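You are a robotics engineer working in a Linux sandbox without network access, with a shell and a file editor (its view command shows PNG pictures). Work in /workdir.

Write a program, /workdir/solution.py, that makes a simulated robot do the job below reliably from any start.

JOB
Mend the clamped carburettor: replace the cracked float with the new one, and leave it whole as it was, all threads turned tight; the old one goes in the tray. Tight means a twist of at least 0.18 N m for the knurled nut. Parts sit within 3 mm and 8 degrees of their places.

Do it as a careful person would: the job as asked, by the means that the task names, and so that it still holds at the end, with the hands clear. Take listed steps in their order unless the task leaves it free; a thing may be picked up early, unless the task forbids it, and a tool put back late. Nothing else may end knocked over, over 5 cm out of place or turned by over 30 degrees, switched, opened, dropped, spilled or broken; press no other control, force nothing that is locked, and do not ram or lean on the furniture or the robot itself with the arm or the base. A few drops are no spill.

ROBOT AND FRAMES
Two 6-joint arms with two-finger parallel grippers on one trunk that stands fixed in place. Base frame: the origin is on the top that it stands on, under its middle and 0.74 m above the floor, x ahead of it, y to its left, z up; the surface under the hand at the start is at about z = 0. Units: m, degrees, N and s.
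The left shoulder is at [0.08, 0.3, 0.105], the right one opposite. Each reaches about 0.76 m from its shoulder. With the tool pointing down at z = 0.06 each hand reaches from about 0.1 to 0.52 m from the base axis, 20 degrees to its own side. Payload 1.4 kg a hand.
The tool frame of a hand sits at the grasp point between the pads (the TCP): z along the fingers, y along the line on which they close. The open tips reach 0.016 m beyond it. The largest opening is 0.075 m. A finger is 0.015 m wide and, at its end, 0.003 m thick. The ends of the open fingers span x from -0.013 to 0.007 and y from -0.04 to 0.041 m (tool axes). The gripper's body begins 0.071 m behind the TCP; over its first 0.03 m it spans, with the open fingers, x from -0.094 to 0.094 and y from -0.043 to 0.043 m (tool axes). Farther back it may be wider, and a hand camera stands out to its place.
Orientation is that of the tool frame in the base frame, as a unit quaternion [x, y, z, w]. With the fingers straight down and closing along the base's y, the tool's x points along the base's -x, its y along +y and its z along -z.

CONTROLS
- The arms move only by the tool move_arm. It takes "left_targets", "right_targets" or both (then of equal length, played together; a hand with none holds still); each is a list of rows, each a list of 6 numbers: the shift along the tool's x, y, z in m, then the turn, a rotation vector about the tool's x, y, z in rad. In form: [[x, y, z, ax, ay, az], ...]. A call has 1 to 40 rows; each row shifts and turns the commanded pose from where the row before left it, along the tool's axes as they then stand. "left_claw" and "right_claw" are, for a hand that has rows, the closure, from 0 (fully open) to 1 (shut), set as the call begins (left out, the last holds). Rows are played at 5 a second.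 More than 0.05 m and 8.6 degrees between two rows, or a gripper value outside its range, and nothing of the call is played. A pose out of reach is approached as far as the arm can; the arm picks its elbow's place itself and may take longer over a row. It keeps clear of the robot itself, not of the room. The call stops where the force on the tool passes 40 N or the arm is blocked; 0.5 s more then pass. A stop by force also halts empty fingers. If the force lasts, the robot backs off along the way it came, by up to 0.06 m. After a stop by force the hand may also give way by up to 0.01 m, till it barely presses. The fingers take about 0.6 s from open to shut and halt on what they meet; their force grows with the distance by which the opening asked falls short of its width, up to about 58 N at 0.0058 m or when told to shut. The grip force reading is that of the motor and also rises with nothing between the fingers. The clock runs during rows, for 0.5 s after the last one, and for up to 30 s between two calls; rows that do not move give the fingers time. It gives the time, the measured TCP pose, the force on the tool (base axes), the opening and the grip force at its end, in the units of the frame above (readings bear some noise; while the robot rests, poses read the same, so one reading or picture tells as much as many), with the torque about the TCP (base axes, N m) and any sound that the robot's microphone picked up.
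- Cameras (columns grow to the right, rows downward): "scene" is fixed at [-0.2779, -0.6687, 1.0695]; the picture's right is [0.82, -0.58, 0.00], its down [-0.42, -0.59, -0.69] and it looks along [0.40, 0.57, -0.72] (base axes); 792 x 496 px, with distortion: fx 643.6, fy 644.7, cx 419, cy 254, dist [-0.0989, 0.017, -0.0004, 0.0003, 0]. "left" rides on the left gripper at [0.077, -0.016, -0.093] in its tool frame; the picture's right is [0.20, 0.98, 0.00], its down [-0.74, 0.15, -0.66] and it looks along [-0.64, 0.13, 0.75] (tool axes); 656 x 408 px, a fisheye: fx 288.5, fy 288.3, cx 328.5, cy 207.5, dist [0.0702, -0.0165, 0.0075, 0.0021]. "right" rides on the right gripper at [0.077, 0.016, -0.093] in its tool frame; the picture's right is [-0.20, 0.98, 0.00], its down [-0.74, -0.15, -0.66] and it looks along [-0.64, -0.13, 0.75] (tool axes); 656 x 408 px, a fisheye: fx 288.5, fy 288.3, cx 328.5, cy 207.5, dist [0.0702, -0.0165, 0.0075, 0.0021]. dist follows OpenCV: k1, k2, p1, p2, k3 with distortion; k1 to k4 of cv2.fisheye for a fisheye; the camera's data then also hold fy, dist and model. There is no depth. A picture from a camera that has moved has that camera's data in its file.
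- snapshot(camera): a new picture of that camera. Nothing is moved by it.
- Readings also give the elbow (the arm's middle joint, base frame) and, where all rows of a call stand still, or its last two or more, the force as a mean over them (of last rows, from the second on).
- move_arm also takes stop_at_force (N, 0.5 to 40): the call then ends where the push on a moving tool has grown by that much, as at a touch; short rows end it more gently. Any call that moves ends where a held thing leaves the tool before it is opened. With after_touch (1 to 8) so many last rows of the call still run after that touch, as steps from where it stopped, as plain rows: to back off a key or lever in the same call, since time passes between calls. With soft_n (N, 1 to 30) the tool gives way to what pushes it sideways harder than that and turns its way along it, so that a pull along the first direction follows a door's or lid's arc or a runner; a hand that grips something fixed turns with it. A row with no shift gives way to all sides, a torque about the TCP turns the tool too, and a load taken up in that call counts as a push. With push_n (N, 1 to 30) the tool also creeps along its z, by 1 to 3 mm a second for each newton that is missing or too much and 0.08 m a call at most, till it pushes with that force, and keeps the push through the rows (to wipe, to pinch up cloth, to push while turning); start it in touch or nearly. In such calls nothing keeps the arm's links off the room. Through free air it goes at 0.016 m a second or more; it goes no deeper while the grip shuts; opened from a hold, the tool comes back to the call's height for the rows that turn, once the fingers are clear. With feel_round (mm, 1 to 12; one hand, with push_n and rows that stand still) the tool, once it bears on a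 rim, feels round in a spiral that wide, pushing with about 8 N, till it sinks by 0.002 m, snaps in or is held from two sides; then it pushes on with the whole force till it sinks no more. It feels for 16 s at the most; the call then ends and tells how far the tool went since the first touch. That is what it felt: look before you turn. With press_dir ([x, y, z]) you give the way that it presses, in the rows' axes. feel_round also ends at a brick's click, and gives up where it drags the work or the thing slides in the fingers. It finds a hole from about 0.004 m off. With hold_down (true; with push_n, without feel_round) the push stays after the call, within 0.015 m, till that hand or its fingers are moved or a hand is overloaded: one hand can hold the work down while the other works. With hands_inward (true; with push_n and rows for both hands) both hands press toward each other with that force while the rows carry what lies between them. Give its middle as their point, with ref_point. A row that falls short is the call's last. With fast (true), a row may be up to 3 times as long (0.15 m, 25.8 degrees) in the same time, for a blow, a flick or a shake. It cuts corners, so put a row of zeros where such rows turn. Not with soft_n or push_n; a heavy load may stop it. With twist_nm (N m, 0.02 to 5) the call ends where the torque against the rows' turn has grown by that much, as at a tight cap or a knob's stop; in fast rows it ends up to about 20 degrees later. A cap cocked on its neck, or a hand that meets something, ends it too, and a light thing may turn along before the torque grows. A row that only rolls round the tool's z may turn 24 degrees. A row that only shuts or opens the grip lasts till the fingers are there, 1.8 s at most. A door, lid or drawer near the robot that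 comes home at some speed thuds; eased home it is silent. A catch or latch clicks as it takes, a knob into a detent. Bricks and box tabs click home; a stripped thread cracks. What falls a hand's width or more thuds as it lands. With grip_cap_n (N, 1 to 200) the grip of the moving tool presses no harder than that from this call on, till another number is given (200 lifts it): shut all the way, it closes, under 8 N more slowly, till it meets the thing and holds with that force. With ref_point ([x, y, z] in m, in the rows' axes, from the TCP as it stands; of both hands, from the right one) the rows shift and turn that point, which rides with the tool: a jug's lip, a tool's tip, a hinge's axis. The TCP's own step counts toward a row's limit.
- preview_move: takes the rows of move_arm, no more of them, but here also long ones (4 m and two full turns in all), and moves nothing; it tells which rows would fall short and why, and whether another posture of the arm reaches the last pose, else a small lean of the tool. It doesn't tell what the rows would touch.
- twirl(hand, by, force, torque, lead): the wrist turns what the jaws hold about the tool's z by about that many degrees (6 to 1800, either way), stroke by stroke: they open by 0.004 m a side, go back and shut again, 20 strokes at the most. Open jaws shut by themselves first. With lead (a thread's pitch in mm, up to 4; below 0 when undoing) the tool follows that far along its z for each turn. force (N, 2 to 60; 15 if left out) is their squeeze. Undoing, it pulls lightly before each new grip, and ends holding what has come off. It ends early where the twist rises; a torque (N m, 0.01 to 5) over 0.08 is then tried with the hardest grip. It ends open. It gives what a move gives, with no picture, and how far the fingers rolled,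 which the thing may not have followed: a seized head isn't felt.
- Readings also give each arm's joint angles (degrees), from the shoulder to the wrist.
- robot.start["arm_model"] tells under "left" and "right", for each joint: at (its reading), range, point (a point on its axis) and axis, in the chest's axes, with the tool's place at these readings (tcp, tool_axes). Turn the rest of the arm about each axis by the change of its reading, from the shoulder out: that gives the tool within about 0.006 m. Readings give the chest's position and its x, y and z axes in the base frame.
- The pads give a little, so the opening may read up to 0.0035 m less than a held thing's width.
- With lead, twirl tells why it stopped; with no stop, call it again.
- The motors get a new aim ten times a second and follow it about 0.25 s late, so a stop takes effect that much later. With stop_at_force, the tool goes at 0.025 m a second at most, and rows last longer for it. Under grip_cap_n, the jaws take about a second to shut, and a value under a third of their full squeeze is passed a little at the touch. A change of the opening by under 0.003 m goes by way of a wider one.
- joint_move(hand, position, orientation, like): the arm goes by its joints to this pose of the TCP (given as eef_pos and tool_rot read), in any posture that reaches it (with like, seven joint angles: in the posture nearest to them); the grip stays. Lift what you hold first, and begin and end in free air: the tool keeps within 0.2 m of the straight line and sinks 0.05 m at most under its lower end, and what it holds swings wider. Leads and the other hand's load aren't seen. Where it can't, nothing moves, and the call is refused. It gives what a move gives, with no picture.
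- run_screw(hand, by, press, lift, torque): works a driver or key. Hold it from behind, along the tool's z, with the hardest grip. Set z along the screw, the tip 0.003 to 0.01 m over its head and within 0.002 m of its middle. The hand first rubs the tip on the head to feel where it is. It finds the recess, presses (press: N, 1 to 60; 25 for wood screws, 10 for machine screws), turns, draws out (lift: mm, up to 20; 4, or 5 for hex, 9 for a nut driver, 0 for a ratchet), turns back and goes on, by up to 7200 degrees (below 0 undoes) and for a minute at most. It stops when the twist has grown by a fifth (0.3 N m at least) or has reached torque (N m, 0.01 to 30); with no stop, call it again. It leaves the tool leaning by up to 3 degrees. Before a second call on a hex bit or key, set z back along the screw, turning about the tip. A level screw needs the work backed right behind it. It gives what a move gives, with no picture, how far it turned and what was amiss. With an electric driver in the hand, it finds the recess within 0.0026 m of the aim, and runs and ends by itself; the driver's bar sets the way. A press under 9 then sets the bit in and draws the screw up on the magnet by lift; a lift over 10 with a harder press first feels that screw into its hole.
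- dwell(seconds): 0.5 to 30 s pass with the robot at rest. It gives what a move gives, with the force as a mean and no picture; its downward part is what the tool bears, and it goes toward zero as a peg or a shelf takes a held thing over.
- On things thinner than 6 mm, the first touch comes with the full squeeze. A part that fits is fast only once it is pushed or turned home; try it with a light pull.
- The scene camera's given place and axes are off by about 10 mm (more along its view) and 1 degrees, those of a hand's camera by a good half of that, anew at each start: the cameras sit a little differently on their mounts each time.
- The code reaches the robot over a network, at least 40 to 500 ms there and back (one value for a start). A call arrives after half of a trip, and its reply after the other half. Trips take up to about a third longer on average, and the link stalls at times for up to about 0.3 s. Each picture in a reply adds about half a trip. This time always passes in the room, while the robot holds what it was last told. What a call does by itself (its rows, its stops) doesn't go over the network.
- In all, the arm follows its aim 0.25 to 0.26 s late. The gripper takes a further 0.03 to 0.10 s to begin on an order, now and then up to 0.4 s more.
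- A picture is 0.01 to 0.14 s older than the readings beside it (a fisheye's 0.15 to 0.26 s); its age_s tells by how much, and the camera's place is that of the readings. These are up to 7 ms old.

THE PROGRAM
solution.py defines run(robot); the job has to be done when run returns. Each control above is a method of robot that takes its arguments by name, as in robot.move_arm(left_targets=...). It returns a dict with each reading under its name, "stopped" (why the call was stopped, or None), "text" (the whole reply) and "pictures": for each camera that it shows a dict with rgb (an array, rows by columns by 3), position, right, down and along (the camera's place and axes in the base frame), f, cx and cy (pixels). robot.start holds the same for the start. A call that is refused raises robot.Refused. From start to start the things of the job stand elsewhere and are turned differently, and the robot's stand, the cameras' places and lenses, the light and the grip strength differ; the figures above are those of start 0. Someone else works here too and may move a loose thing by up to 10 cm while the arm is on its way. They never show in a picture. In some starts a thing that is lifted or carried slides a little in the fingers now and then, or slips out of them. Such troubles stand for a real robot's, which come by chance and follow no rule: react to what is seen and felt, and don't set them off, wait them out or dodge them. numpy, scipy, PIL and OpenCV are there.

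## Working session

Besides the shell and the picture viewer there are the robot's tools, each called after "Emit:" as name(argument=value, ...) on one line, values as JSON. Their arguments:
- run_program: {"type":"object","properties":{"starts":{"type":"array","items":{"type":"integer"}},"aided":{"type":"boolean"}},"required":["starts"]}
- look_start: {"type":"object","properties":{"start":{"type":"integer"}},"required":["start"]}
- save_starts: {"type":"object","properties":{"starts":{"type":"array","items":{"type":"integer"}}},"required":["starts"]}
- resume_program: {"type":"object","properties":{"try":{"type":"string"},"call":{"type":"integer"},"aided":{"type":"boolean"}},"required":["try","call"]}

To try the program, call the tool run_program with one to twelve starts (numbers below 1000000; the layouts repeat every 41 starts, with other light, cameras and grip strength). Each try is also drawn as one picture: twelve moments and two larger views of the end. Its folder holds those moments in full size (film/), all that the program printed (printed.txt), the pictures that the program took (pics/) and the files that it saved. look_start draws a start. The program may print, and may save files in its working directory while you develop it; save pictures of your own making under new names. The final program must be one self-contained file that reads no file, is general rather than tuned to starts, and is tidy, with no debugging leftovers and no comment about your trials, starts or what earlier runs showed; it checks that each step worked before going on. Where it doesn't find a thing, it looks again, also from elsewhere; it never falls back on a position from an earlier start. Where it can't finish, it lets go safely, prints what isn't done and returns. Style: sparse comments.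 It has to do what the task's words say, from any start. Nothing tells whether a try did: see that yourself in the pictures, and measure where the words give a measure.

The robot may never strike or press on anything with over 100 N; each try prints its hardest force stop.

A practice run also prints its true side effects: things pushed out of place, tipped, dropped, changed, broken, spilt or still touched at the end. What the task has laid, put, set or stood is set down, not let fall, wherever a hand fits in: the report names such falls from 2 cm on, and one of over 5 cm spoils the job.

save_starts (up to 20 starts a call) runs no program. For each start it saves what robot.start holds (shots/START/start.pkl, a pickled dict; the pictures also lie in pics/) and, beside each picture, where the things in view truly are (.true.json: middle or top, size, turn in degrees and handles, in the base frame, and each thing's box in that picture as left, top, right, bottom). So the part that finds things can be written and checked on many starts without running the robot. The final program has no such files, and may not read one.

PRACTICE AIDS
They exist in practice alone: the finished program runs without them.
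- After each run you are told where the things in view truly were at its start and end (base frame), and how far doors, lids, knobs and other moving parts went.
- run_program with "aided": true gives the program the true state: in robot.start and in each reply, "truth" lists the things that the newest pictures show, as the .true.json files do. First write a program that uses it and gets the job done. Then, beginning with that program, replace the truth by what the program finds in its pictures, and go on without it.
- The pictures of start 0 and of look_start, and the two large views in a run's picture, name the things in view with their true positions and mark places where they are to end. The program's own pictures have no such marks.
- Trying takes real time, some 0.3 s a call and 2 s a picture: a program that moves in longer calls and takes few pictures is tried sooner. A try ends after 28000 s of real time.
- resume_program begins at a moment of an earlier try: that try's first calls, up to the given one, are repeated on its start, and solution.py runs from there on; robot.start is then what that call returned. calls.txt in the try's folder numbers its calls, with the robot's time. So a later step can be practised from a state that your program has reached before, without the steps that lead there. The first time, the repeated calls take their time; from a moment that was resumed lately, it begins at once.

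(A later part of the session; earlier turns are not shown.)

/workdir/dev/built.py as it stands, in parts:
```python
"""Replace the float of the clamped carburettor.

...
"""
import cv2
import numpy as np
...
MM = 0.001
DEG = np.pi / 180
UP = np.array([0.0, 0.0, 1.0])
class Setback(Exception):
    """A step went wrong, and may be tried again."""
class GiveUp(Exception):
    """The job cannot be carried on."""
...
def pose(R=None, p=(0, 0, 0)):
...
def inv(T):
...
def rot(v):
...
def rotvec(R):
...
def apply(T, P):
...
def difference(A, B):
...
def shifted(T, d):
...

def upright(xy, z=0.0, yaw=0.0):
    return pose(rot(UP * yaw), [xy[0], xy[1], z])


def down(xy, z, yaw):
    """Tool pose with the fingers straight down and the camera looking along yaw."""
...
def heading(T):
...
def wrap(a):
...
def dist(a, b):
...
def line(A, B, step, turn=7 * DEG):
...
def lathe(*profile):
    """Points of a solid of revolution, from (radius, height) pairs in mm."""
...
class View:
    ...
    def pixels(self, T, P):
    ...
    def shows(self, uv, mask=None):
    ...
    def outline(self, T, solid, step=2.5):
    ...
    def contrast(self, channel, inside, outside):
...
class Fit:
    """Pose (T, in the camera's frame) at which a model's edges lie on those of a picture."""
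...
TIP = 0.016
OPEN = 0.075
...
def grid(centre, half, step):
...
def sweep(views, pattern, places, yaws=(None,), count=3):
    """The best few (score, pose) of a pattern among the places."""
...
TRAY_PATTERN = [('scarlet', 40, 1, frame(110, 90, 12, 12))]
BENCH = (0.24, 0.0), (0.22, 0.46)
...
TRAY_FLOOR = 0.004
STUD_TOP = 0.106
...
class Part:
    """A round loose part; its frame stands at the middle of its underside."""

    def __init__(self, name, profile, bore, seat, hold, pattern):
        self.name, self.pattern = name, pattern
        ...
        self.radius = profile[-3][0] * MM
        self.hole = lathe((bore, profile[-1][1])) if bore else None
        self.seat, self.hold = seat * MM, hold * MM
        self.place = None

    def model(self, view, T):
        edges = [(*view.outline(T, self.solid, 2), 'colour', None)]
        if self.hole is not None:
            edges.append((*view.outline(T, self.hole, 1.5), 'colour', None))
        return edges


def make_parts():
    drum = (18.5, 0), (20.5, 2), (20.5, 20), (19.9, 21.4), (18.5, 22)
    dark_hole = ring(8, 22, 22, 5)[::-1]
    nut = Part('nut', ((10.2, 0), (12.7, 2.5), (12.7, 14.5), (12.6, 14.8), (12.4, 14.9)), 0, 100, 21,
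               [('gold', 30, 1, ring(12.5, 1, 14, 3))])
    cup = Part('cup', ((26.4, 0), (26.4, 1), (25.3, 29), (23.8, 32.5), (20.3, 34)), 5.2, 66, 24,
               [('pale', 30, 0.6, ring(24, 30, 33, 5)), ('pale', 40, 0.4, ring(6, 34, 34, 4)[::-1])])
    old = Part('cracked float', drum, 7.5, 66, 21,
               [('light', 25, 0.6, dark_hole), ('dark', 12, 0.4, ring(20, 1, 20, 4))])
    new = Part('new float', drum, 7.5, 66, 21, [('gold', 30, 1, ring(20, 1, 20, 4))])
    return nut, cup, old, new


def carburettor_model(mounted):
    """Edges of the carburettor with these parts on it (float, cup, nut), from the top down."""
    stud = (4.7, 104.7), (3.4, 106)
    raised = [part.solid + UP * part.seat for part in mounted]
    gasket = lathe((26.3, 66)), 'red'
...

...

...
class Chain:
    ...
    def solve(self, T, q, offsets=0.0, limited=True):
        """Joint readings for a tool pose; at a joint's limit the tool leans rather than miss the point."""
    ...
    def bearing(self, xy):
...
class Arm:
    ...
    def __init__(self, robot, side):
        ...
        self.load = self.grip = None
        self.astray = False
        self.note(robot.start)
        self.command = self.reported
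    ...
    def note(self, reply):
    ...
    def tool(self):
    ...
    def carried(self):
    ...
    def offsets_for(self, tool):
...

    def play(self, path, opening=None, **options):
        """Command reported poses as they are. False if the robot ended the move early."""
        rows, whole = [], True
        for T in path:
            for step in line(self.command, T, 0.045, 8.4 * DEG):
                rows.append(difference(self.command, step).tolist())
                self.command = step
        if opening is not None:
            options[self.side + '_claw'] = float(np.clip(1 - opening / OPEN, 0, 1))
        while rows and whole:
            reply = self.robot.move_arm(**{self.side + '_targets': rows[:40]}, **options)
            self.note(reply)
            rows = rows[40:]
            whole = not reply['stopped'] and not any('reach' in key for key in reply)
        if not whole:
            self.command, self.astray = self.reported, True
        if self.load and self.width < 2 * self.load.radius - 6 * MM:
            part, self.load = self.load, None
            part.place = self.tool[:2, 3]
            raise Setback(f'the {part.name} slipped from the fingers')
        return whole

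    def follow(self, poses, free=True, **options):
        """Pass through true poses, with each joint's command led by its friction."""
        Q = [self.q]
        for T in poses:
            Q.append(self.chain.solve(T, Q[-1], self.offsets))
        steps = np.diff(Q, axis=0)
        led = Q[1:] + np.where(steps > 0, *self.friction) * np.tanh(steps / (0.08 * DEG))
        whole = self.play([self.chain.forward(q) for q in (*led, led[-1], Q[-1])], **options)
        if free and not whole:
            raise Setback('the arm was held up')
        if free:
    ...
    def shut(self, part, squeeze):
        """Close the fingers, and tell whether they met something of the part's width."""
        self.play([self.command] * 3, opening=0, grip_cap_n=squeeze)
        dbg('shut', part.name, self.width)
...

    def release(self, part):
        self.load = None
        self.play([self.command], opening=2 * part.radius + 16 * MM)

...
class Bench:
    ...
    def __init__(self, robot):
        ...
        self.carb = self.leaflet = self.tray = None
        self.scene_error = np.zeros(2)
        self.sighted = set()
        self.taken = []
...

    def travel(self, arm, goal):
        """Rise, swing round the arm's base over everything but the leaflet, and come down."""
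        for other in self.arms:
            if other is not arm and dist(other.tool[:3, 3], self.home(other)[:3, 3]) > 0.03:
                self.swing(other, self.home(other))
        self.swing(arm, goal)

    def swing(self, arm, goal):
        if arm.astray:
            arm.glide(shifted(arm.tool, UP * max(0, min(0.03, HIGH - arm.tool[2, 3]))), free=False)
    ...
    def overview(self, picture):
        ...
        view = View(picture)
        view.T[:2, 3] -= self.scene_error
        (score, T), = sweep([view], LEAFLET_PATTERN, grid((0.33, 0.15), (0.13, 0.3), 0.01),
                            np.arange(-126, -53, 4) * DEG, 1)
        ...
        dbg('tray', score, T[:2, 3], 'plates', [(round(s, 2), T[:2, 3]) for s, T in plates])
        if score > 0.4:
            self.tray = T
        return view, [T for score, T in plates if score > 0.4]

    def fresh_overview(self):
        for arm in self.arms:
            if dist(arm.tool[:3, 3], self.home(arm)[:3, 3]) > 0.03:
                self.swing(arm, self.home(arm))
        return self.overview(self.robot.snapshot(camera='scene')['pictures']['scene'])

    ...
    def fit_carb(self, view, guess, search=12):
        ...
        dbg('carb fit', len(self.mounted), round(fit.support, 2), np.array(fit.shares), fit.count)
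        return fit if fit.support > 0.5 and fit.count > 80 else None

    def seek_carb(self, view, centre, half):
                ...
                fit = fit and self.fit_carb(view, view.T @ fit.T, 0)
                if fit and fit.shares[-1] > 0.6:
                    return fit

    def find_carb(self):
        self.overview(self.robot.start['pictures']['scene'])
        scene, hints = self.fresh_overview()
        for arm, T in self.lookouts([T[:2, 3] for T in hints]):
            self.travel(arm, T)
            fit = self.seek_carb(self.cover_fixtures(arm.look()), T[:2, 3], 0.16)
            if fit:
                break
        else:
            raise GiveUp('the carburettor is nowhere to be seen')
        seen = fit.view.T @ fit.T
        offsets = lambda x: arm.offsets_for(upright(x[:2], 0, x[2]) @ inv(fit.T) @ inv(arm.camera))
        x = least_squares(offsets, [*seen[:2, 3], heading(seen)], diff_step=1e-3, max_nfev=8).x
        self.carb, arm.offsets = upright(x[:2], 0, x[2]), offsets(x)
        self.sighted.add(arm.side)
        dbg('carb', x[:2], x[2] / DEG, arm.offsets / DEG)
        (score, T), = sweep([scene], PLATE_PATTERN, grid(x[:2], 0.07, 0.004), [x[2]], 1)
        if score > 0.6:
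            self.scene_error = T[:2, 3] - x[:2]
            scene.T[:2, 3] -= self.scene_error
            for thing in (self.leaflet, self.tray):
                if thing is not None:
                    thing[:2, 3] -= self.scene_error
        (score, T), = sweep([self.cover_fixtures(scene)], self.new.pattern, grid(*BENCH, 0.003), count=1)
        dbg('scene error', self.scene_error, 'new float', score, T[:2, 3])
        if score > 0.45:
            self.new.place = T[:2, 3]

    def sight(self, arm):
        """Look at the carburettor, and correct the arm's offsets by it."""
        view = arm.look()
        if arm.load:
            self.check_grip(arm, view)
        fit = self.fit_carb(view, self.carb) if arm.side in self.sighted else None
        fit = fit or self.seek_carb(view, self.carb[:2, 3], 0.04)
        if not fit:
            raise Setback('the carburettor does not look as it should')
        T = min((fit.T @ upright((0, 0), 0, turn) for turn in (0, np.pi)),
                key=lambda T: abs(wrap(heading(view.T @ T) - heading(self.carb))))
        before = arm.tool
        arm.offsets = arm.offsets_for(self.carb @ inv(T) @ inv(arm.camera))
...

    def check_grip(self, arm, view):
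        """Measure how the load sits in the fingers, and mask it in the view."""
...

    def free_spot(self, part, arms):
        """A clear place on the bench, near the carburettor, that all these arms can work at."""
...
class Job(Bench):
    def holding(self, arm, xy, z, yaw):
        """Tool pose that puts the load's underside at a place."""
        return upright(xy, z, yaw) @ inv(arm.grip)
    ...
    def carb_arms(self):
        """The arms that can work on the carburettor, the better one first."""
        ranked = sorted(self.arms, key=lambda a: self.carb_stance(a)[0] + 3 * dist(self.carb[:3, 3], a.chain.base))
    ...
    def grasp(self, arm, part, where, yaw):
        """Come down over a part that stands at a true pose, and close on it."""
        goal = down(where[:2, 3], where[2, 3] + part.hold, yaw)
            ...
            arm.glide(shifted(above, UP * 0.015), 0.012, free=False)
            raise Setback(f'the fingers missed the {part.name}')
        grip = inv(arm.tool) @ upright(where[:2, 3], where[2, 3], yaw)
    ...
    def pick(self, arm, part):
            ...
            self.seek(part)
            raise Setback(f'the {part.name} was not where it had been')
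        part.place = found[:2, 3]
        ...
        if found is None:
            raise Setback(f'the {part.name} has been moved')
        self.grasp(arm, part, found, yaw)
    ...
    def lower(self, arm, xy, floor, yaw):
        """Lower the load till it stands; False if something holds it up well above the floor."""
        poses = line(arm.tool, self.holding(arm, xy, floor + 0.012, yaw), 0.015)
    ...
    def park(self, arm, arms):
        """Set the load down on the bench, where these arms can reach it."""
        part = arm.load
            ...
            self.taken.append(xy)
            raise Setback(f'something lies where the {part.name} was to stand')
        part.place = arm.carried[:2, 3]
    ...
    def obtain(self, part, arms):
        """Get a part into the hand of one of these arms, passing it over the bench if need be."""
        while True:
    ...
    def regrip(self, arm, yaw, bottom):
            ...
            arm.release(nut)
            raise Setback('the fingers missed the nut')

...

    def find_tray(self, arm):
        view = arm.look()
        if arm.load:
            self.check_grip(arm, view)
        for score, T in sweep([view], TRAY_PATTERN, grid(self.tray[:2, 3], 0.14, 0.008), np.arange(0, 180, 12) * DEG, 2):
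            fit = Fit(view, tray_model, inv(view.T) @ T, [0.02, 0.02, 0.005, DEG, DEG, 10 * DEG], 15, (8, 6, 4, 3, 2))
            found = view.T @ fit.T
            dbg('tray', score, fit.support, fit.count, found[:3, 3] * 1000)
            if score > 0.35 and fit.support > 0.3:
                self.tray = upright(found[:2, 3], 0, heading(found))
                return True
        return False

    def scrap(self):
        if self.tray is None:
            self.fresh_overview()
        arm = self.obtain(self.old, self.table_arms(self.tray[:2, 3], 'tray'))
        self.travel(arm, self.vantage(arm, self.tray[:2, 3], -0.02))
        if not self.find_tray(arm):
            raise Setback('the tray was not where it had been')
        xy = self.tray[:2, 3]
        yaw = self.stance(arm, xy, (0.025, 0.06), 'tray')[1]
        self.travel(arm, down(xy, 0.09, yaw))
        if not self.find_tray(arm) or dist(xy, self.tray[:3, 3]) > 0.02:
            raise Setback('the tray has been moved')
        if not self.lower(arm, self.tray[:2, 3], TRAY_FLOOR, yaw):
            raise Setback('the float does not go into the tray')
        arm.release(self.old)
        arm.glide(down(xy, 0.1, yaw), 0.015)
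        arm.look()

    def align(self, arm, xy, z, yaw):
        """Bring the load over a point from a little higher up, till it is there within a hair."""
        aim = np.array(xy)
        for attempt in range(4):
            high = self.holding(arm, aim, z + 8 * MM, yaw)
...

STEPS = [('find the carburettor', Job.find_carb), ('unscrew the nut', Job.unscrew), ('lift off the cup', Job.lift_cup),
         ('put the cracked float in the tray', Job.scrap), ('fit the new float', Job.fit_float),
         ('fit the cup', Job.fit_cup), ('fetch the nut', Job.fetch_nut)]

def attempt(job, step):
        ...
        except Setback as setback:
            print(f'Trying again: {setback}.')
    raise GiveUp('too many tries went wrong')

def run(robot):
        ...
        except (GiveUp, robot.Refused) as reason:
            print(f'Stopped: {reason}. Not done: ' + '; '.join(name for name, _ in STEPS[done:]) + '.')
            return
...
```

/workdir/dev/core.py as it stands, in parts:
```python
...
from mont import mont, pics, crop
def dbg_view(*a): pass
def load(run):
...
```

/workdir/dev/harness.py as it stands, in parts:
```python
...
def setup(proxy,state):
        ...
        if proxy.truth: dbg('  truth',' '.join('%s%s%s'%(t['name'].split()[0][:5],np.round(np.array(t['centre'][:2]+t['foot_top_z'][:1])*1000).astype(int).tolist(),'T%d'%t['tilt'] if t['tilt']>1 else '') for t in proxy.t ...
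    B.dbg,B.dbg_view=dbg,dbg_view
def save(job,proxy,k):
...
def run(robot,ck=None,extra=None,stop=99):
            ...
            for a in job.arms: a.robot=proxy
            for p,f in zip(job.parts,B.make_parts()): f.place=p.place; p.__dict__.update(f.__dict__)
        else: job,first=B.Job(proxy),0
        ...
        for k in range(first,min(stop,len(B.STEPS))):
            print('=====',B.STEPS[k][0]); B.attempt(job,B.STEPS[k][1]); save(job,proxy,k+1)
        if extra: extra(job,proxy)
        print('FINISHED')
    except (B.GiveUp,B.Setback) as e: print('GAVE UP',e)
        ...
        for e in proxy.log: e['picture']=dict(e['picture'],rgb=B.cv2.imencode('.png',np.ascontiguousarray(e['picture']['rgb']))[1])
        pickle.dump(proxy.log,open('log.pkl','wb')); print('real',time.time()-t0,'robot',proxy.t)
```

```bash
cd /workdir; python - <<'E'
def sub(path,old,new,n=1):
    s=open(path).read(); assert s.count(old)>=1,(path,old); open(path,'w').write(s.replace(old,new) if n==0 else s.replace(old,new,n))
A,D,E_,F='src/a_geometry.py','src/d_search.py','src/e_arm.py','src/f_bench.py'
sub(A,'''def upright(''','''def rolled(T, turn):
    return T @ pose(rot(UP * turn))


def upright(''')
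sub(D,'''        self.hole = lathe((bore, profile[-1][1])) if bore else None
        self.seat, self.hold = seat * MM, hold * MM
        self.place = None

    def model(self, view, T):
        edges = [(*view.outline(T, self.solid, 2), 'colour', None)]
        if self.hole is not None:
            edges.append((*view.outline(T, self.hole, 1.5), 'colour', None))
        return edges
''','''        self.hole = lathe(bore) if bore else None
        self.seat, self.hold, self.play = seat * MM, hold * MM, play * MM
        self.place, self.lift = None, 0.0

    def silhouette(self, view, T):
        return [(*view.outline(T, self.solid, 2), 'colour', None)]

    def model(self, view, T):
        hole = [] if self.hole is None else [(*view.outline(T, self.hole, 1.5), 'colour', None)]
        return self.silhouette(view, T) + hole
''')
sub(D,'def __init__(self, name, profile, bore, seat, hold, pattern):','def __init__(self, name, profile, bore, pattern, seat, hold, play):')
s=open(D).read(); a=s.index('def make_parts'); b=s.index('def carburettor_model')
s=s[:a]+'''def make_parts():
    knob = (10.2, 0), (12.7, 2.5), (12.7, 14.5), (12.6, 14.8), (12.4, 14.9)
    bell = (25.9, 0), (25.9, 1), (25, 29), (23.5, 32.5), (20, 34)
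    drum = (17.5, 0), (19.3, 0.7), (20, 2.5), (20.5, 11), (20, 19.5), (19.3, 21.3), (17.5, 22)
    nut = Part('nut', knob, None, [('gold', 30, 1, ring(12.5, 1, 14, 3))], seat=100, hold=21, play=0.03)
    cup = Part('cup', bell, (5.2, 34), [('pale', 30, 0.6, ring(24, 30, 33, 5)), ('pale', 40, 0.4, ring(6, 34, 34, 4)[::-1])],
               seat=66, hold=25, play=0.1)
    old = Part('cracked float', drum, (7, 21.3), [('light', 25, 0.6, ring(8, 22, 22, 5)[::-1]), ('dark', 12, 0.4, ring(20, 1, 20, 4))],
               seat=66, hold=24, play=0.4)
    new = Part('new float', drum, (7, 21.3), [('gold', 30, 1, ring(20, 1, 20, 4))], seat=66, hold=23, play=0.4)
    return nut, cup, old, new


'''+s[b:]
s=s.replace("raised = [part.solid + UP * part.seat for part in mounted]","raised = [part.solid + UP * (part.seat + part.lift) for part in mounted]")
open(D,'w').write(s)

s=open(E_).read(); a=s.index('    def play(self'); b=s.index('    def follow(')
s=s[:a]+'''    def play(self, path, opening=None, **options):
        """Command reported poses as they are. False if the robot ended the move early."""
        rows, whole, stopped = [], True, ''
        for T in path:
            only_rolls = np.abs(difference(self.command, T)[:5]).max() < 1e-9
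            for step in line(self.command, T, 0.045, (20.1 if only_rolls else 8.4) * DEG):
                rows.append(difference(self.command, step).round(8).tolist())
                self.command = step
        if opening is not None:
            options[self.side + '_claw'] = float(np.clip(1 - opening / OPEN, 0, 1))
            self.closed = opening == 0
        while rows and whole:
            reply = self.robot.move_arm(**{self.side + '_targets': rows[:40]}, **options)
            self.note(reply)
            rows, stopped = rows[40:], reply['stopped'] or ''
            whole = not stopped and not any('reach' in key for key in reply)
        if not whole:
            self.command, self.astray = self.reported, True
        if self.load and (self.width < 2 * self.load.radius - 6 * MM or 'left the tool' in stopped):
            part, self.load = self.load, None
            part.place = self.tool[:2, 3]
            raise Setback(f'the {part.name} slipped from the fingers')
        return whole

    def roll(self, turn, **options):
        """Turn about the tool's own axis; clockwise from above counts positive."""
        return self.play([rolled(self.command, turn * share) for share in (0.5, 1, 1, 1)], **options)

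'''+s[b:]
s=s.replace("        self.astray = False\n        self.note","        self.astray = self.closed = False\n        self.note")
s=s.replace("self.play([self.command] * 3, opening=0, grip_cap_n=squeeze)","self.play([self.command], opening=0, grip_cap_n=squeeze)")
s=s.replace('''    def release(self, part):
        self.load = None
        self.play([self.command], opening=2 * part.radius + 16 * MM)''','''    def release(self):
        self.load = None
        self.play([self.command], opening=self.width + 16 * MM)''')
s=s.replace("        if free and not whole:\n","        dbg_follow(self, Q, led, free and whole)\n        if free and not whole:\n")
open(E_,'w').write(s)

s=open(F).read()
s=s.replace("        self.scene_error = np.zeros(2)\n","        self.tray_score = 0.4\n")
s=s.replace("        view.T[:2, 3] -= self.scene_error\n        (score","        (score")
s=s.replace('''        if score > 0.4:
            self.tray = T
''','''        if score > self.tray_score:
            self.tray, self.tray_score = T, score
''')
s=s.replace('''    def fresh_overview(self):
        for arm in self.arms:
            if dist(arm.tool[:3, 3], self.home(arm)[:3, 3]) > 0.03:
                self.swing(arm, self.home(arm))
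        return''','''    def fresh_overview(self):
        self.withdraw(self.arms)
        return''')
s=s.replace('''    def travel(self, arm, goal):
        """Rise, swing round the arm's base over everything but the leaflet, and come down."""
        for other in self.arms:
            if other is not arm and dist(other.tool[:3, 3], self.home(other)[:3, 3]) > 0.03:
                self.swing(other, self.home(other))
        self.swing(arm, goal)

    def swing(self, arm, goal):
''','''    def withdraw(self, arms):
        for arm in arms:
            if np.linalg.norm((arm.tool - self.home(arm))[:3, 3]) > 0.03:
                self.swing(arm, self.home(arm))

    def travel(self, arm, goal):
        self.withdraw(other for other in self.arms if other is not arm)
        self.swing(arm, goal)

    def swing(self, arm, goal):
        """Rise, swing round the arm's base over everything but the leaflet, and come down."""
''')
s=s.replace("        return fit if fit.support > 0.5 and fit.count > 80 else None","        return fit if fit.count > 80 and fit.support > 0.45 and fit.shares[-1] > 0.65 else None")
s=s.replace("                if fit and fit.shares[-1] > 0.6:\n","                if fit:\n")
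a=s.index('    def find_carb('); b=s.index('    def check_grip(')
s=s[:a]+'''    def find_carb(self):
        """Look for the carburettor, and place it where it asks for the least joint offsets."""
        scene, hints = self.fresh_overview()
        for arm, T in self.lookouts([T[:2, 3] for T in hints]):
            self.travel(arm, T)
            fit = self.seek_carb(self.cover_fixtures(arm.look(), carb=False), T[:2, 3], 0.16)
            if fit:
                break
        else:
            raise GiveUp('the carburettor is nowhere to be seen')

        def offsets(x):
            return arm.offsets_for(upright(x[:2], 0, x[2]) @ inv(fit.T) @ inv(arm.camera))

        seen = fit.view.T @ fit.T
        x = least_squares(offsets, [*seen[:2, 3], heading(seen)], diff_step=1e-3, max_nfev=8).x
        self.carb, arm.offsets, self.sighted = upright(x[:2], 0, x[2]), offsets(x), {arm.side}
        dbg('carb', x[:2], x[2] / DEG, arm.offsets / DEG)
        return scene

    def survey(self):
        self.overview(self.robot.start['pictures']['scene'])
        scene = self.cover_fixtures(self.find_carb())
        (score, T), = sweep([scene], self.new.pattern, grid(*BENCH, 0.003), count=1)
        dbg('new float', score, T[:2, 3])
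        if score > 0.45:
            self.new.place = T[:2, 3]

    def sight(self, arm):
        """Look at the carburettor, and correct the arm's offsets by it."""
        view, known = arm.look(), arm.side in self.sighted
        if arm.load:
            self.check_grip(arm, view)
        fit = known and self.fit_carb(view, self.carb) or self.seek_carb(view, self.carb[:2, 3], 0.12)
        if not fit:
            self.find_carb()
            raise Setback('the carburettor was not where it had been')
        T = min((rolled(fit.T, turn) for turn in (0, np.pi)),
                key=lambda T: abs(wrap(heading(view.T @ T) - heading(self.carb))))
        seen, before = view.T @ T, arm.tool
        shift = dist(apply(seen, UP * STUD_TOP), self.carb[:2, 3]) + 0.1 * abs(wrap(heading(seen) - heading(self.carb)))
        moved = shift > (0.025 if known else 0.05)
        if moved:
            self.carb = upright(apply(seen, UP * STUD_TOP), 0, heading(seen))
        arm.offsets = arm.offsets_for(self.carb @ inv(T) @ inv(arm.camera))
        self.sighted.add(arm.side)
        view.T = arm.tool @ arm.camera
        dbg('sight', arm.side, 'moved', (arm.tool - before)[:3, 3] * 1000, 'offsets', arm.offsets / DEG)
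        dbg_held(self, arm)
        if moved:
            raise Setback('the carburettor has been moved')
        return view

    def gauge(self, view, part):
        """Measure how far a part stands over its seat; False if it is not seen on the carburettor."""
        seat = inv(view.T) @ shifted(self.carb, UP * part.seat)
        spread = [part.play, part.play, 2 * MM, 0.1 * DEG, 0.1 * DEG, 1e-4]
        fit = max((Fit(view, part.silhouette, seat @ pose(None, UP * lift * MM), spread, reaches=(3, 2, 2))
                   for lift in (0, 2, 4, 6, 8)), key=lambda fit: fit.support)
        dbg('gauge', part.name, fit.support, fit.count, (inv(seat) @ fit.T)[:3, 3] * 1000)
        if fit.support > 0.55:
            part.lift = (inv(seat) @ fit.T)[2, 3]
        return fit.support > 0.55

'''+s[b:]
s=s.replace('''    def free_spot(''','''    def find_tray(self, arm):
        """Look for the tray from where the hand is; the view if it shows."""
        view = self.cover_fixtures(arm.look())
        if arm.load:
            self.check_grip(arm, view)
        for score, T in sweep([view], TRAY_PATTERN, grid(arm.tool[:2, 3], 0.17, 0.008), np.arange(0, 180, 12) * DEG, 2):
            fit = Fit(view, tray_model, inv(view.T) @ T, [0.02, 0.02, 0.005, DEG, DEG, 10 * DEG], 15, (8, 6, 4, 3, 2))
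            found = view.T @ fit.T
            dbg('tray', score, fit.support, fit.count, found[:3, 3] * 1000)
            if score > 0.35 and fit.support > 0.4:
                self.tray, self.tray_score = upright(found[:2, 3], 0, heading(found)), 1
                return view

    def seek_tray(self):
        self.tray, self.tray_score = None, 0.4
        self.fresh_overview()
        for arm, T in self.lookouts([] if self.tray is None else [self.tray[:2, 3]]):
            self.travel(arm, T)
            if self.find_tray(arm):
                return
        raise GiveUp('the tray is nowhere to be seen')

    def bare(self, view, xy, radius):
        """Whether the bench shows no sharp edges round a place."""
        spots = grid(xy, radius, 2 * MM)
        spots = spots[np.linalg.norm(spots - xy, axis=1) < radius]
        uv = view.pixels(inv(view.T), np.c_[spots, np.zeros(len(spots))])
        uv = uv[view.shows(uv)][None]
        if uv.size == 0:
            return True
        edge = np.max([view.contrast('colour', uv - d, uv + d) for d in np.eye(2) * 2], 0)
        dbg('bare', uv.shape[1] / len(spots), np.percentile(edge, [50, 90, 97, 100]))
        return np.percentile(edge, 97) < 30

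    def free_spot(''')
open(F,'w').write(s)
E
cat > src/g_job.py <<'E'


# ---------------------------------------------------------------- handling

SQUEEZE = 20


class Handler(Bench):
    """Taking parts up and setting them down."""

    def holding(self, arm, xy, z, yaw):
        """Tool pose that puts the load's underside at a place."""
        return upright(xy, z, yaw) @ inv(arm.grip)

    def carb_stance(self, arm):
        return self.stance(arm, self.carb[:2, 3], (0.09, 0.138), 'carburettor')

    def carb_arms(self):
        """The arms that can work on the carburettor, the better one first."""
        ranked = sorted(self.arms, key=lambda a: self.carb_stance(a)[0] + 3 * dist(self.carb[:3, 3], a.chain.base))
        return ranked[:1] + [arm for arm in ranked[1:] if self.carb_stance(arm)[0] < 1.5]

    def table_arms(self, xy, thing):
        costs = [(self.stance(arm, xy, (0.02, 0.055), thing)[0], dist(xy, arm.chain.base), arm) for arm in self.arms]
        costs.sort(key=lambda c: c[0] + 10 * c[1])
        return [costs[0][2]] + [arm for cost, _, arm in costs[1:] if cost < 2]

    def grasp(self, arm, part, where, yaw):
        """Come down over a part that stands at a true pose, and close on it."""
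        goal = down(where[:2, 3], where[2, 3] + part.hold, yaw)
        above = shifted(goal, UP * (part.height - part.hold + TIP + 4 * MM))
        arm.follow(line(arm.tool, above, 0.012) + line(above, goal, 6 * MM), opening=2 * part.radius + 0.028)
        dbg('grasp', part.name, 'miss', (arm.tool - goal)[:3, 3] * 1000)
        if arm.tool[2, 3] - goal[2, 3] > 7 * MM or not arm.shut(part, SQUEEZE):
            arm.release()
            arm.glide(shifted(above, UP * 0.015), 0.012, free=False)
            raise Setback(f'the fingers missed the {part.name}')
        grip = inv(arm.tool) @ upright(where[:2, 3], where[2, 3], yaw)
        grip[:3, :3] = rot([0, rotvec(grip[:3, :3] @ np.diag([-1.0, 1, -1]))[1], 0]) @ np.diag([-1.0, 1, -1])
        grip[1, 3] = 0
        arm.load, arm.grip = part, grip

    def take_off(self, arm, part):
        xy, yaw = self.carb[:2, 3], self.carb_stance(arm)[1]
        self.travel(arm, down(xy, 0.145, yaw))
        self.gauge(self.sight(arm), part)
        self.grasp(arm, part, upright(xy, part.seat + part.lift), yaw)
        self.mounted.pop()
        arm.glide(self.holding(arm, xy, STUD_TOP + 0.012, yaw), 5 * MM)
        self.sight(arm)

    def pick(self, arm, part):
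        if arm.side not in self.sighted:
            self.travel(arm, self.vantage(arm, self.carb[:2, 3]))
            self.sight(arm)
        self.travel(arm, self.vantage(arm, part.place, 0))
        found = self.spot_part(self.cover_fixtures(arm.look()), part, part.place, 0.13)
        if found is None:
            self.seek(part)
            raise Setback(f'the {part.name} was not where it had been')
        part.place = found[:2, 3]
        if arm not in self.table_arms(part.place, part):
            raise Setback(f'the {part.name} is out of the {arm.side} hand\'s reach')
        yaw = self.stance(arm, part.place, (0.02, 0.055), part)[1]
        self.travel(arm, down(part.place, part.height + TIP + 0.025, yaw))
        found = self.spot_part(arm.look(), part, part.place, 0.02)
        if found is None:
            raise Setback(f'the {part.name} has been moved')
        self.grasp(arm, part, found, yaw)
        part.place = None

    def lower(self, arm, xy, floor, yaw):
        """Lower the load till it stands; False if something holds it up well above the floor."""
        poses = line(arm.tool, self.holding(arm, xy, floor + 0.012, yaw), 0.015)
        for depth in (-9 * MM, -16 * MM, -23 * MM):
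            goal = self.holding(arm, xy, floor + depth, yaw)
            arm.follow(poses + line(poses[-1] if poses else arm.tool, goal, 3 * MM), free=False)
            height, poses = arm.carried[2, 3] - floor, []
            dbg('lower', depth, 'height', height * 1000, arm.force)
            if height - depth > (3 * MM if arm.force[2] > 3 else 7 * MM):
                break
        arm.relax()
        return height < 9 * MM

    def park(self, arm, arms):
        """Set the load down on the bench, where these arms can reach it."""
        part = arm.load
        for _ in range(3):
            xy = self.free_spot(part, arms)
            yaw = self.stance(arm, xy, (part.hold, 0.06), part)[1]
            dbg('park', part.name, xy, yaw / DEG)
            self.travel(arm, down(xy, HIGH, yaw))
            view = self.cover_fixtures(arm.look())
            self.check_grip(arm, view)
            if self.bare(view, xy, part.radius + 0.018):
                break
            self.taken.append(xy)
        if not self.lower(arm, xy, 0, yaw):
            self.taken.append(xy)
            raise Setback(f'something lies where the {part.name} was to stand')
        part.place = arm.carried[:2, 3]
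        arm.release()

    def obtain(self, part, arms):
        """Get a part into the hand of one of these arms, passing it over the bench if need be."""
        for _ in range(6):
            arm = next((arm for arm in self.arms if arm.load is part), None)
            if arm in arms:
                return arm
            if arm:
                self.park(arm, [arm, arms[0]])
                continue
            if part.place is None and part not in self.mounted:
                self.seek(part)
            able = self.carb_arms() if part in self.mounted else self.table_arms(part.place, part)
            arm = next((arm for arm in able if arm in arms), able[0])
            (self.take_off if part in self.mounted else self.pick)(arm, part)
        raise GiveUp(f'the {part.name} cannot be brought within reach')

    def align(self, arm, z, yaw):
        """Bring the load over the stud from a little higher up; gives the point that was aimed at."""
        xy = self.carb[:2, 3]
        aim = xy.copy()
        for again in (True, True, False):
            high = self.holding(arm, aim, z + 8 * MM, yaw)
            arm.follow(line(arm.tool, high, 4 * MM) + line(high, self.holding(arm, aim, z, yaw), 2.7 * MM))
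            miss = arm.carried[:2, 3] - xy
            dbg('align', miss * 1000, (arm.carried[2, 3] - z) * 1000)
            if np.linalg.norm(miss) < 1.1 * MM or not again:
                return aim
            aim -= 0.4 * miss

    def circle(self, arm, z, yaw):
        """Feel for the hole in a spiral, bearing lightly on the stud."""
        turns = np.linspace(0, 1, 25)[1:]
        ring = (1 + 3.5 * turns) * MM * np.exp(6j * np.pi * turns)
        points = self.carb[:2, 3] + np.r_[np.c_[ring.real, ring.imag], np.zeros((2, 2))]
        arm.follow([self.holding(arm, xy, z, yaw) for xy in points], free=False)

    def put_on(self, part, entry):
        """Slide a part down over the stud; entry is its height where its hole meets the stud's top."""
        arm = self.obtain(part, self.carb_arms())
        xy, yaw = self.carb[:2, 3], self.carb_stance(arm)[1]
        self.travel(arm, self.holding(arm, xy, STUD_TOP + 0.014, yaw))
        self.sight(arm)
        if entry < STUD_TOP - 0.01:
            arm.glide(self.holding(arm, xy, entry + 0.02, yaw))
            self.sight(arm)
        aim = self.align(arm, entry + 5 * MM, yaw)
        arm.glide(self.holding(arm, aim, entry - 9 * MM, yaw), 2.5 * MM, free=False)
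        dbg('entry', (arm.carried[:3, 3] - [*xy, 0]) * 1000, arm.force)
        if arm.carried[2, 3] > entry - 4.5 * MM:
            self.circle(arm, entry - 9 * MM, yaw)
            dbg('circled', (arm.carried[:3, 3] - [*xy, 0]) * 1000, arm.force)
        if arm.carried[2, 3] < entry - 4.5 * MM:
            arm.glide(self.holding(arm, xy, part.seat - 6 * MM, yaw), 4 * MM, free=False)
        dbg('seat', (arm.carried[:3, 3] - [*xy, 0]) * 1000, arm.force)
        if arm.carried[2, 3] > part.seat + 4 * MM:
            raise Setback(f'the {part.name} does not go down over the stud')
        arm.relax()
        arm.release()
        part.lift = 0.0
        self.mounted.append(part)
E
cat > src/h_job.py <<'E'


# ---------------------------------------------------------------- the job

HARD = 45
STROKE = 200 * DEG
ADVANCE = 1 * MM * STROKE / (2 * np.pi)
THREAD = 6 * MM
NUT_GAP = 0.043
TWIST = 0.34


class Job(Handler):

    def __init__(self, robot):
        super().__init__(robot)
        self.idle_twists = [0.06]

    def reach_nut(self, arm, turn):
        """Measure the nut's height, and bring the open fingers round it."""
        xy, nut = self.carb[:2, 3], self.nut
        yaw = arm.chain.bearing(xy) + turn
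        self.travel(arm, down(xy, HIGH, yaw))
        self.gauge(self.sight(arm), nut)
        arm.glide(down(xy, nut.seat + nut.lift + nut.hold + MM, yaw), 4 * MM, opening=NUT_GAP)

    def pinch_nut(self, arm, squeeze):
        if not arm.shut(self.nut, squeeze):
            raise Setback('the fingers missed the nut')

    def strokes(self, arm, way, squeezes, **options):
        """Turn the nut (way +1 screws it on); after each stroke, yields whether it went all the way."""
        nut = self.nut
        for squeeze in squeezes:
            self.pinch_nut(arm, squeeze)
            sag = np.clip(nut.seat + nut.lift + nut.hold - arm.tool[2, 3], -3 * MM, 3 * MM)
            start = shifted(arm.command, UP * (0.6 * sag - way * ADVANCE))
            whole = arm.roll(way * STROKE, **options)
            dbg('stroke', way, 'lift', nut.lift * 1000, 'sag', sag * 1000, arm.force, arm.torque, (arm.tool - self.carb)[:2, 3] * 1000)
            nut.lift = np.clip(nut.lift - way * ADVANCE, 0, THREAD)
            yield whole
            back = [rolled(start, way * STROKE * share) for share in (1, 1, 1, 0.5, 0, 0)]
            if arm.astray or not arm.play(back, opening=NUT_GAP):
                raise Setback('the hand was held up at the nut')

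    def comes_up(self, arm):
        """Pull lightly on the nut, and tell whether it follows."""
        z = arm.tool[2, 3]
        arm.glide(shifted(arm.tool, UP * 0.011), 3 * MM, free=False)
        dbg('pull', (arm.tool[2, 3] - z) * 1000, arm.force)
        return arm.tool[2, 3] - z > 3 * MM and arm.force[2] > -5

    def free_nut(self, arm):
        nut = self.nut
        self.reach_nut(arm, -STROKE / 2)
        for whole in self.strokes(arm, -1, [HARD] + [30] * 14):
            z = arm.tool[2, 3]
            if whole and nut.lift > THREAD - 1.3 * ADVANCE and self.comes_up(arm):
                break
        else:
            raise Setback('the nut has not come off')
        arm.load, arm.grip = self.mounted.pop(), pose(np.diag([-1.0, 1, -1]), UP * (z - nut.seat - nut.lift))
        arm.glide(shifted(arm.tool, UP * 0.012), 4 * MM)
        self.sight(arm)

    def start_nut(self, arm):
        """Set the nut on the stud and give it its first turn."""
        xy, nut = self.carb[:2, 3], self.nut
        yaw = arm.chain.bearing(xy) + STROKE / 2
        self.travel(arm, self.holding(arm, xy, STUD_TOP + 0.014, yaw))
        self.sight(arm)
        aim = self.align(arm, STUD_TOP + 5 * MM, yaw)
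        arm.glide(self.holding(arm, aim, STUD_TOP - 6 * MM, yaw), 2.5 * MM, free=False)
        dbg('nut down', (arm.carried[:3, 3] - [*xy, 0]) * 1000, arm.force)
        arm.play([rolled(arm.command, STROKE * k / 20) for k in range(1, 21)], twist_nm=0.2)
        if self.comes_up(arm):
            raise Setback('the thread did not catch')
        arm.relax()
        arm.release()
        nut.lift = THREAD - ADVANCE
        self.mounted.append(nut)

    def run_down(self, arm):
        """Screw the nut on with a light grip, which slips before the thread can come to harm."""
        count = int(np.ceil(self.nut.lift / ADVANCE)) + 1
        for done, whole in enumerate(self.strokes(arm, 1, [SQUEEZE] * count, twist_nm=0.16), 1):
            if not whole or done == count:
                return arm.release()
            if self.nut.lift > MM:
                self.idle_twists.append(arm.torque[2])

    def tighten(self, arm):
        """Turn on in small steps till three readings running show the twist, over what a free nut takes."""
        self.pinch_nut(arm, HARD)
        idle, turned, readings = max(np.median(self.idle_twists), 0.04), 0, []
        while len(readings) < 3:
            twist = arm.torque[2] - idle
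            dbg('tighten', turned / DEG, twist, idle, (arm.chain.solve(arm.command, arm.q, limited=False) - arm.q)[5] / DEG)
            readings = readings + [twist] if np.mean(readings + [twist]) > TWIST else []
            step = 0 if readings else np.clip((TWIST - twist) / 0.03, 2, 6) * DEG
            turned += step
            if turned > 100 * DEG or not arm.roll(step):
                raise Setback('the nut has not come tight')
        arm.release()
        print(f'The nut took a twist of {np.mean(readings):.2f} N m.')

    def unscrew(self):
        arm = self.carb_arms()[0]
        if self.nut in self.mounted:
            self.free_nut(arm)
        self.park(self.obtain(self.nut, [arm]), [arm])

    def lift_cup(self):
        arms = self.carb_arms()[:1]
        self.park(self.obtain(self.cup, arms), arms)

    def scrapped(self, arm):
        """Look whether the cracked float lies in the tray."""
        view = self.find_tray(arm)
        found = view and self.spot_part(view, self.old, self.tray[:2, 3], 0.045)
        return found is not None and (np.abs(apply(inv(self.tray), found[:3, 3])[:2]) < [0.04, 0.03]).all()

    def scrap(self):
        if self.tray is None:
            self.seek_tray()
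        arm = self.obtain(self.old, self.table_arms(self.tray[:2, 3], 'tray'))
        self.travel(arm, self.vantage(arm, self.tray[:2, 3], -0.02))
        if not self.find_tray(arm):
            self.seek_tray()
            raise Setback('the tray was not where it had been')
        xy = self.tray[:2, 3]
        if arm not in self.table_arms(xy, 'tray'):
            raise Setback(f'the tray is out of the {arm.side} hand\'s reach')
        yaw = self.stance(arm, xy, (0.025, 0.06), 'tray')[1]
        self.travel(arm, down(xy, 0.09, yaw))
        if not self.find_tray(arm) or dist(xy, self.tray[:3, 3]) > 0.02:
            raise Setback('the tray has been moved')
        if not self.lower(arm, self.tray[:2, 3], TRAY_FLOOR, yaw):
            raise Setback('the float does not go into the tray')
        arm.release()
        self.old.place = arm.tool[:2, 3]
        arm.glide(down(xy, 0.11, yaw), 0.015)
        if not self.scrapped(arm):
            raise Setback('the cracked float is not seen in the tray')

    def fit(self, part, entry):
        if part not in self.mounted or part.lift > 3 * MM:
            self.put_on(part, entry)
        arm = self.nearest_hand(self.carb[:2, 3])
        self.travel(arm, down(self.carb[:2, 3], 0.145, self.carb_stance(arm)[1]))
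        self.gauge(self.sight(arm), part)
        if part.lift > 3 * MM:
            raise Setback(f'the {part.name} does not sit on its seat')

    def nearest_hand(self, xy):
        return min(self.arms, key=lambda arm: dist(xy, arm.tool[:3, 3]))

    def fit_float(self):
        self.fit(self.new, STUD_TOP)

    def fit_cup(self):
        self.fit(self.cup, STUD_TOP - 0.0325)

    def screw_on(self):
        nut, arm = self.nut, self.carb_arms()[0]
        if nut not in self.mounted:
            self.start_nut(self.obtain(nut, [arm]))
        self.reach_nut(arm, STROKE / 2)
        before = nut.lift
        self.run_down(arm)
        self.reach_nut(arm, 40 * DEG)
        if nut.lift > 1.5 * MM:
            if nut.lift > before - ADVANCE:
                self.free_nut(arm)
            raise Setback('the nut has not run down')
        self.tighten(arm)

    def check(self):
        arm = self.carb_arms()[0]
        self.travel(arm, down(self.carb[:2, 3], HIGH, self.carb_stance(arm)[1]))
        view = self.sight(arm)
        if not all(self.gauge(view, part) and part.lift < 2 * MM for part in (self.cup, self.nut)):
            print('The cup or the nut does not look seated.')
        self.withdraw(self.arms)

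    def let_go(self):
        """Open the fingers where they are shut on no load."""
        for arm in self.arms:
            if arm.closed and not arm.load:
                arm.release()

    def abandon(self):
        """Set down what is held, and take the hands away."""
        self.let_go()
        for arm in self.arms:
            if arm.load:
                self.park(arm, [arm])
        self.withdraw(self.arms)


STEPS = [('find the carburettor', Job.survey), ('unscrew the nut', Job.unscrew), ('lift off the cup', Job.lift_cup),
         ('put the cracked float in the tray', Job.scrap), ('fit the new float', Job.fit_float),
         ('fit the cup', Job.fit_cup), ('screw the nut tight', Job.screw_on), ('check the work', Job.check)]


def attempt(job, step):
    for _ in range(8):
        try:
            job.let_go()
            return step(job)
        except (Setback, job.robot.Refused) as setback:
            print(f'Trying again: {setback}.')
    raise GiveUp('too many tries went wrong')


def run(robot):
    job = Job(robot)
    for done, (_, step) in enumerate(STEPS):
        try:
            attempt(job, step)
        except GiveUp as reason:
            print(f'Stopped: {reason}. Not done: ' + '; '.join(name for name, _ in STEPS[done:]) + '.')
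            with suppress(GiveUp):
                attempt(job, Job.abandon)
            return
    print('Done.')
E
sed -i 's/^import cv2$/from contextlib import suppress\n\nimport cv2/' src/a_geometry.py
python - <<'E'
p='/workdir/dev/harness.py'; s=open(p).read()
s=s.replace("    B.dbg,B.dbg_view=dbg,dbg_view","""    def dbg_follow(arm,Q,led,ok):
        state.setdefault('follows',[]).append(dict(n=proxy.n,side=arm.side,Q=np.array(Q),led=np.array(led),q=arm.q,ok=ok,force=arm.force,load=arm.load and arm.load.name))
    def dbg_held(job,arm):
        tr={t['name']:t for t in proxy.truth or []}
        t=arm.load and tr.get({'nut':'knurled nut','cup':'float cup'}.get(arm.load.name,arm.load.name))
        if t and 'clamped carburettor' in tr:
            want=np.r_[np.array(t['centre'][:2])-tr['clamped carburettor']['centre'][:2],t['foot_top_z'][0]]
            err=B.apply(arm.carried,B.UP*arm.load.height/2)-B.UP*arm.load.height/2-job.carb[:3,3]-want
            dbg('  HELD ERR',arm.load.name,'tool axes',err@arm.tool[:3,:3]*1000)
    B.dbg,B.dbg_view,B.dbg_follow,B.dbg_held=dbg,dbg_view,dbg_follow,dbg_held""")
s=s.replace("pickle.dump(proxy.log,open('log.pkl','wb'));","pickle.dump(proxy.log,open('log.pkl','wb')); pickle.dump(state.get('follows'),open('follows.pkl','wb'));")
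s=s.replace("f.place=p.place;","f.place=p.place; f.lift=getattr(p,'lift',0.);")
s=s.replace("print('=====',B.STEPS[k][0]);","print('=====',B.STEPS[k][0],'real %.0f'%(time.time()-t0));")
s=s.replace("print('FINISHED')","print('FINISHED\\n'+'\\n'.join(state.get('setbacks',[])))")
open(p,'w').write(s)
E
sed -i 's/^def dbg_view(\*a): pass/def dbg_view(*a): pass\ndbg_follow=dbg_held=dbg_view/' dev/core.py
dev/build.sh '' ''; python -m pyflakes dev/built.py 2>/dev/null | grep -v dbg | head; cd dev; python -c "
from st import *
class R: pass
r=R(); r.start=start(0); j=Job(r); j.overview(r.start['pictures']['scene'])"
```

```text
camera left 0.98046875 [ 8.31 -6.51 -9.    2.    5.76  9.36]
camera right 0.8369098712446352 [ 0.72  2.47 -1.72  5.01 -0.81 -7.66]
leaflet 0.70116395 [0.32 0.32] -82.0
tray 0.8088066 [ 0.21 -0.12] plates [(np.float32(0.68), array([0.17, 0.04])), (np.float32(0.54), array([ 0.17, -0.  ])), (np.float32(0.5), array([0.15, 0.05]))]
```

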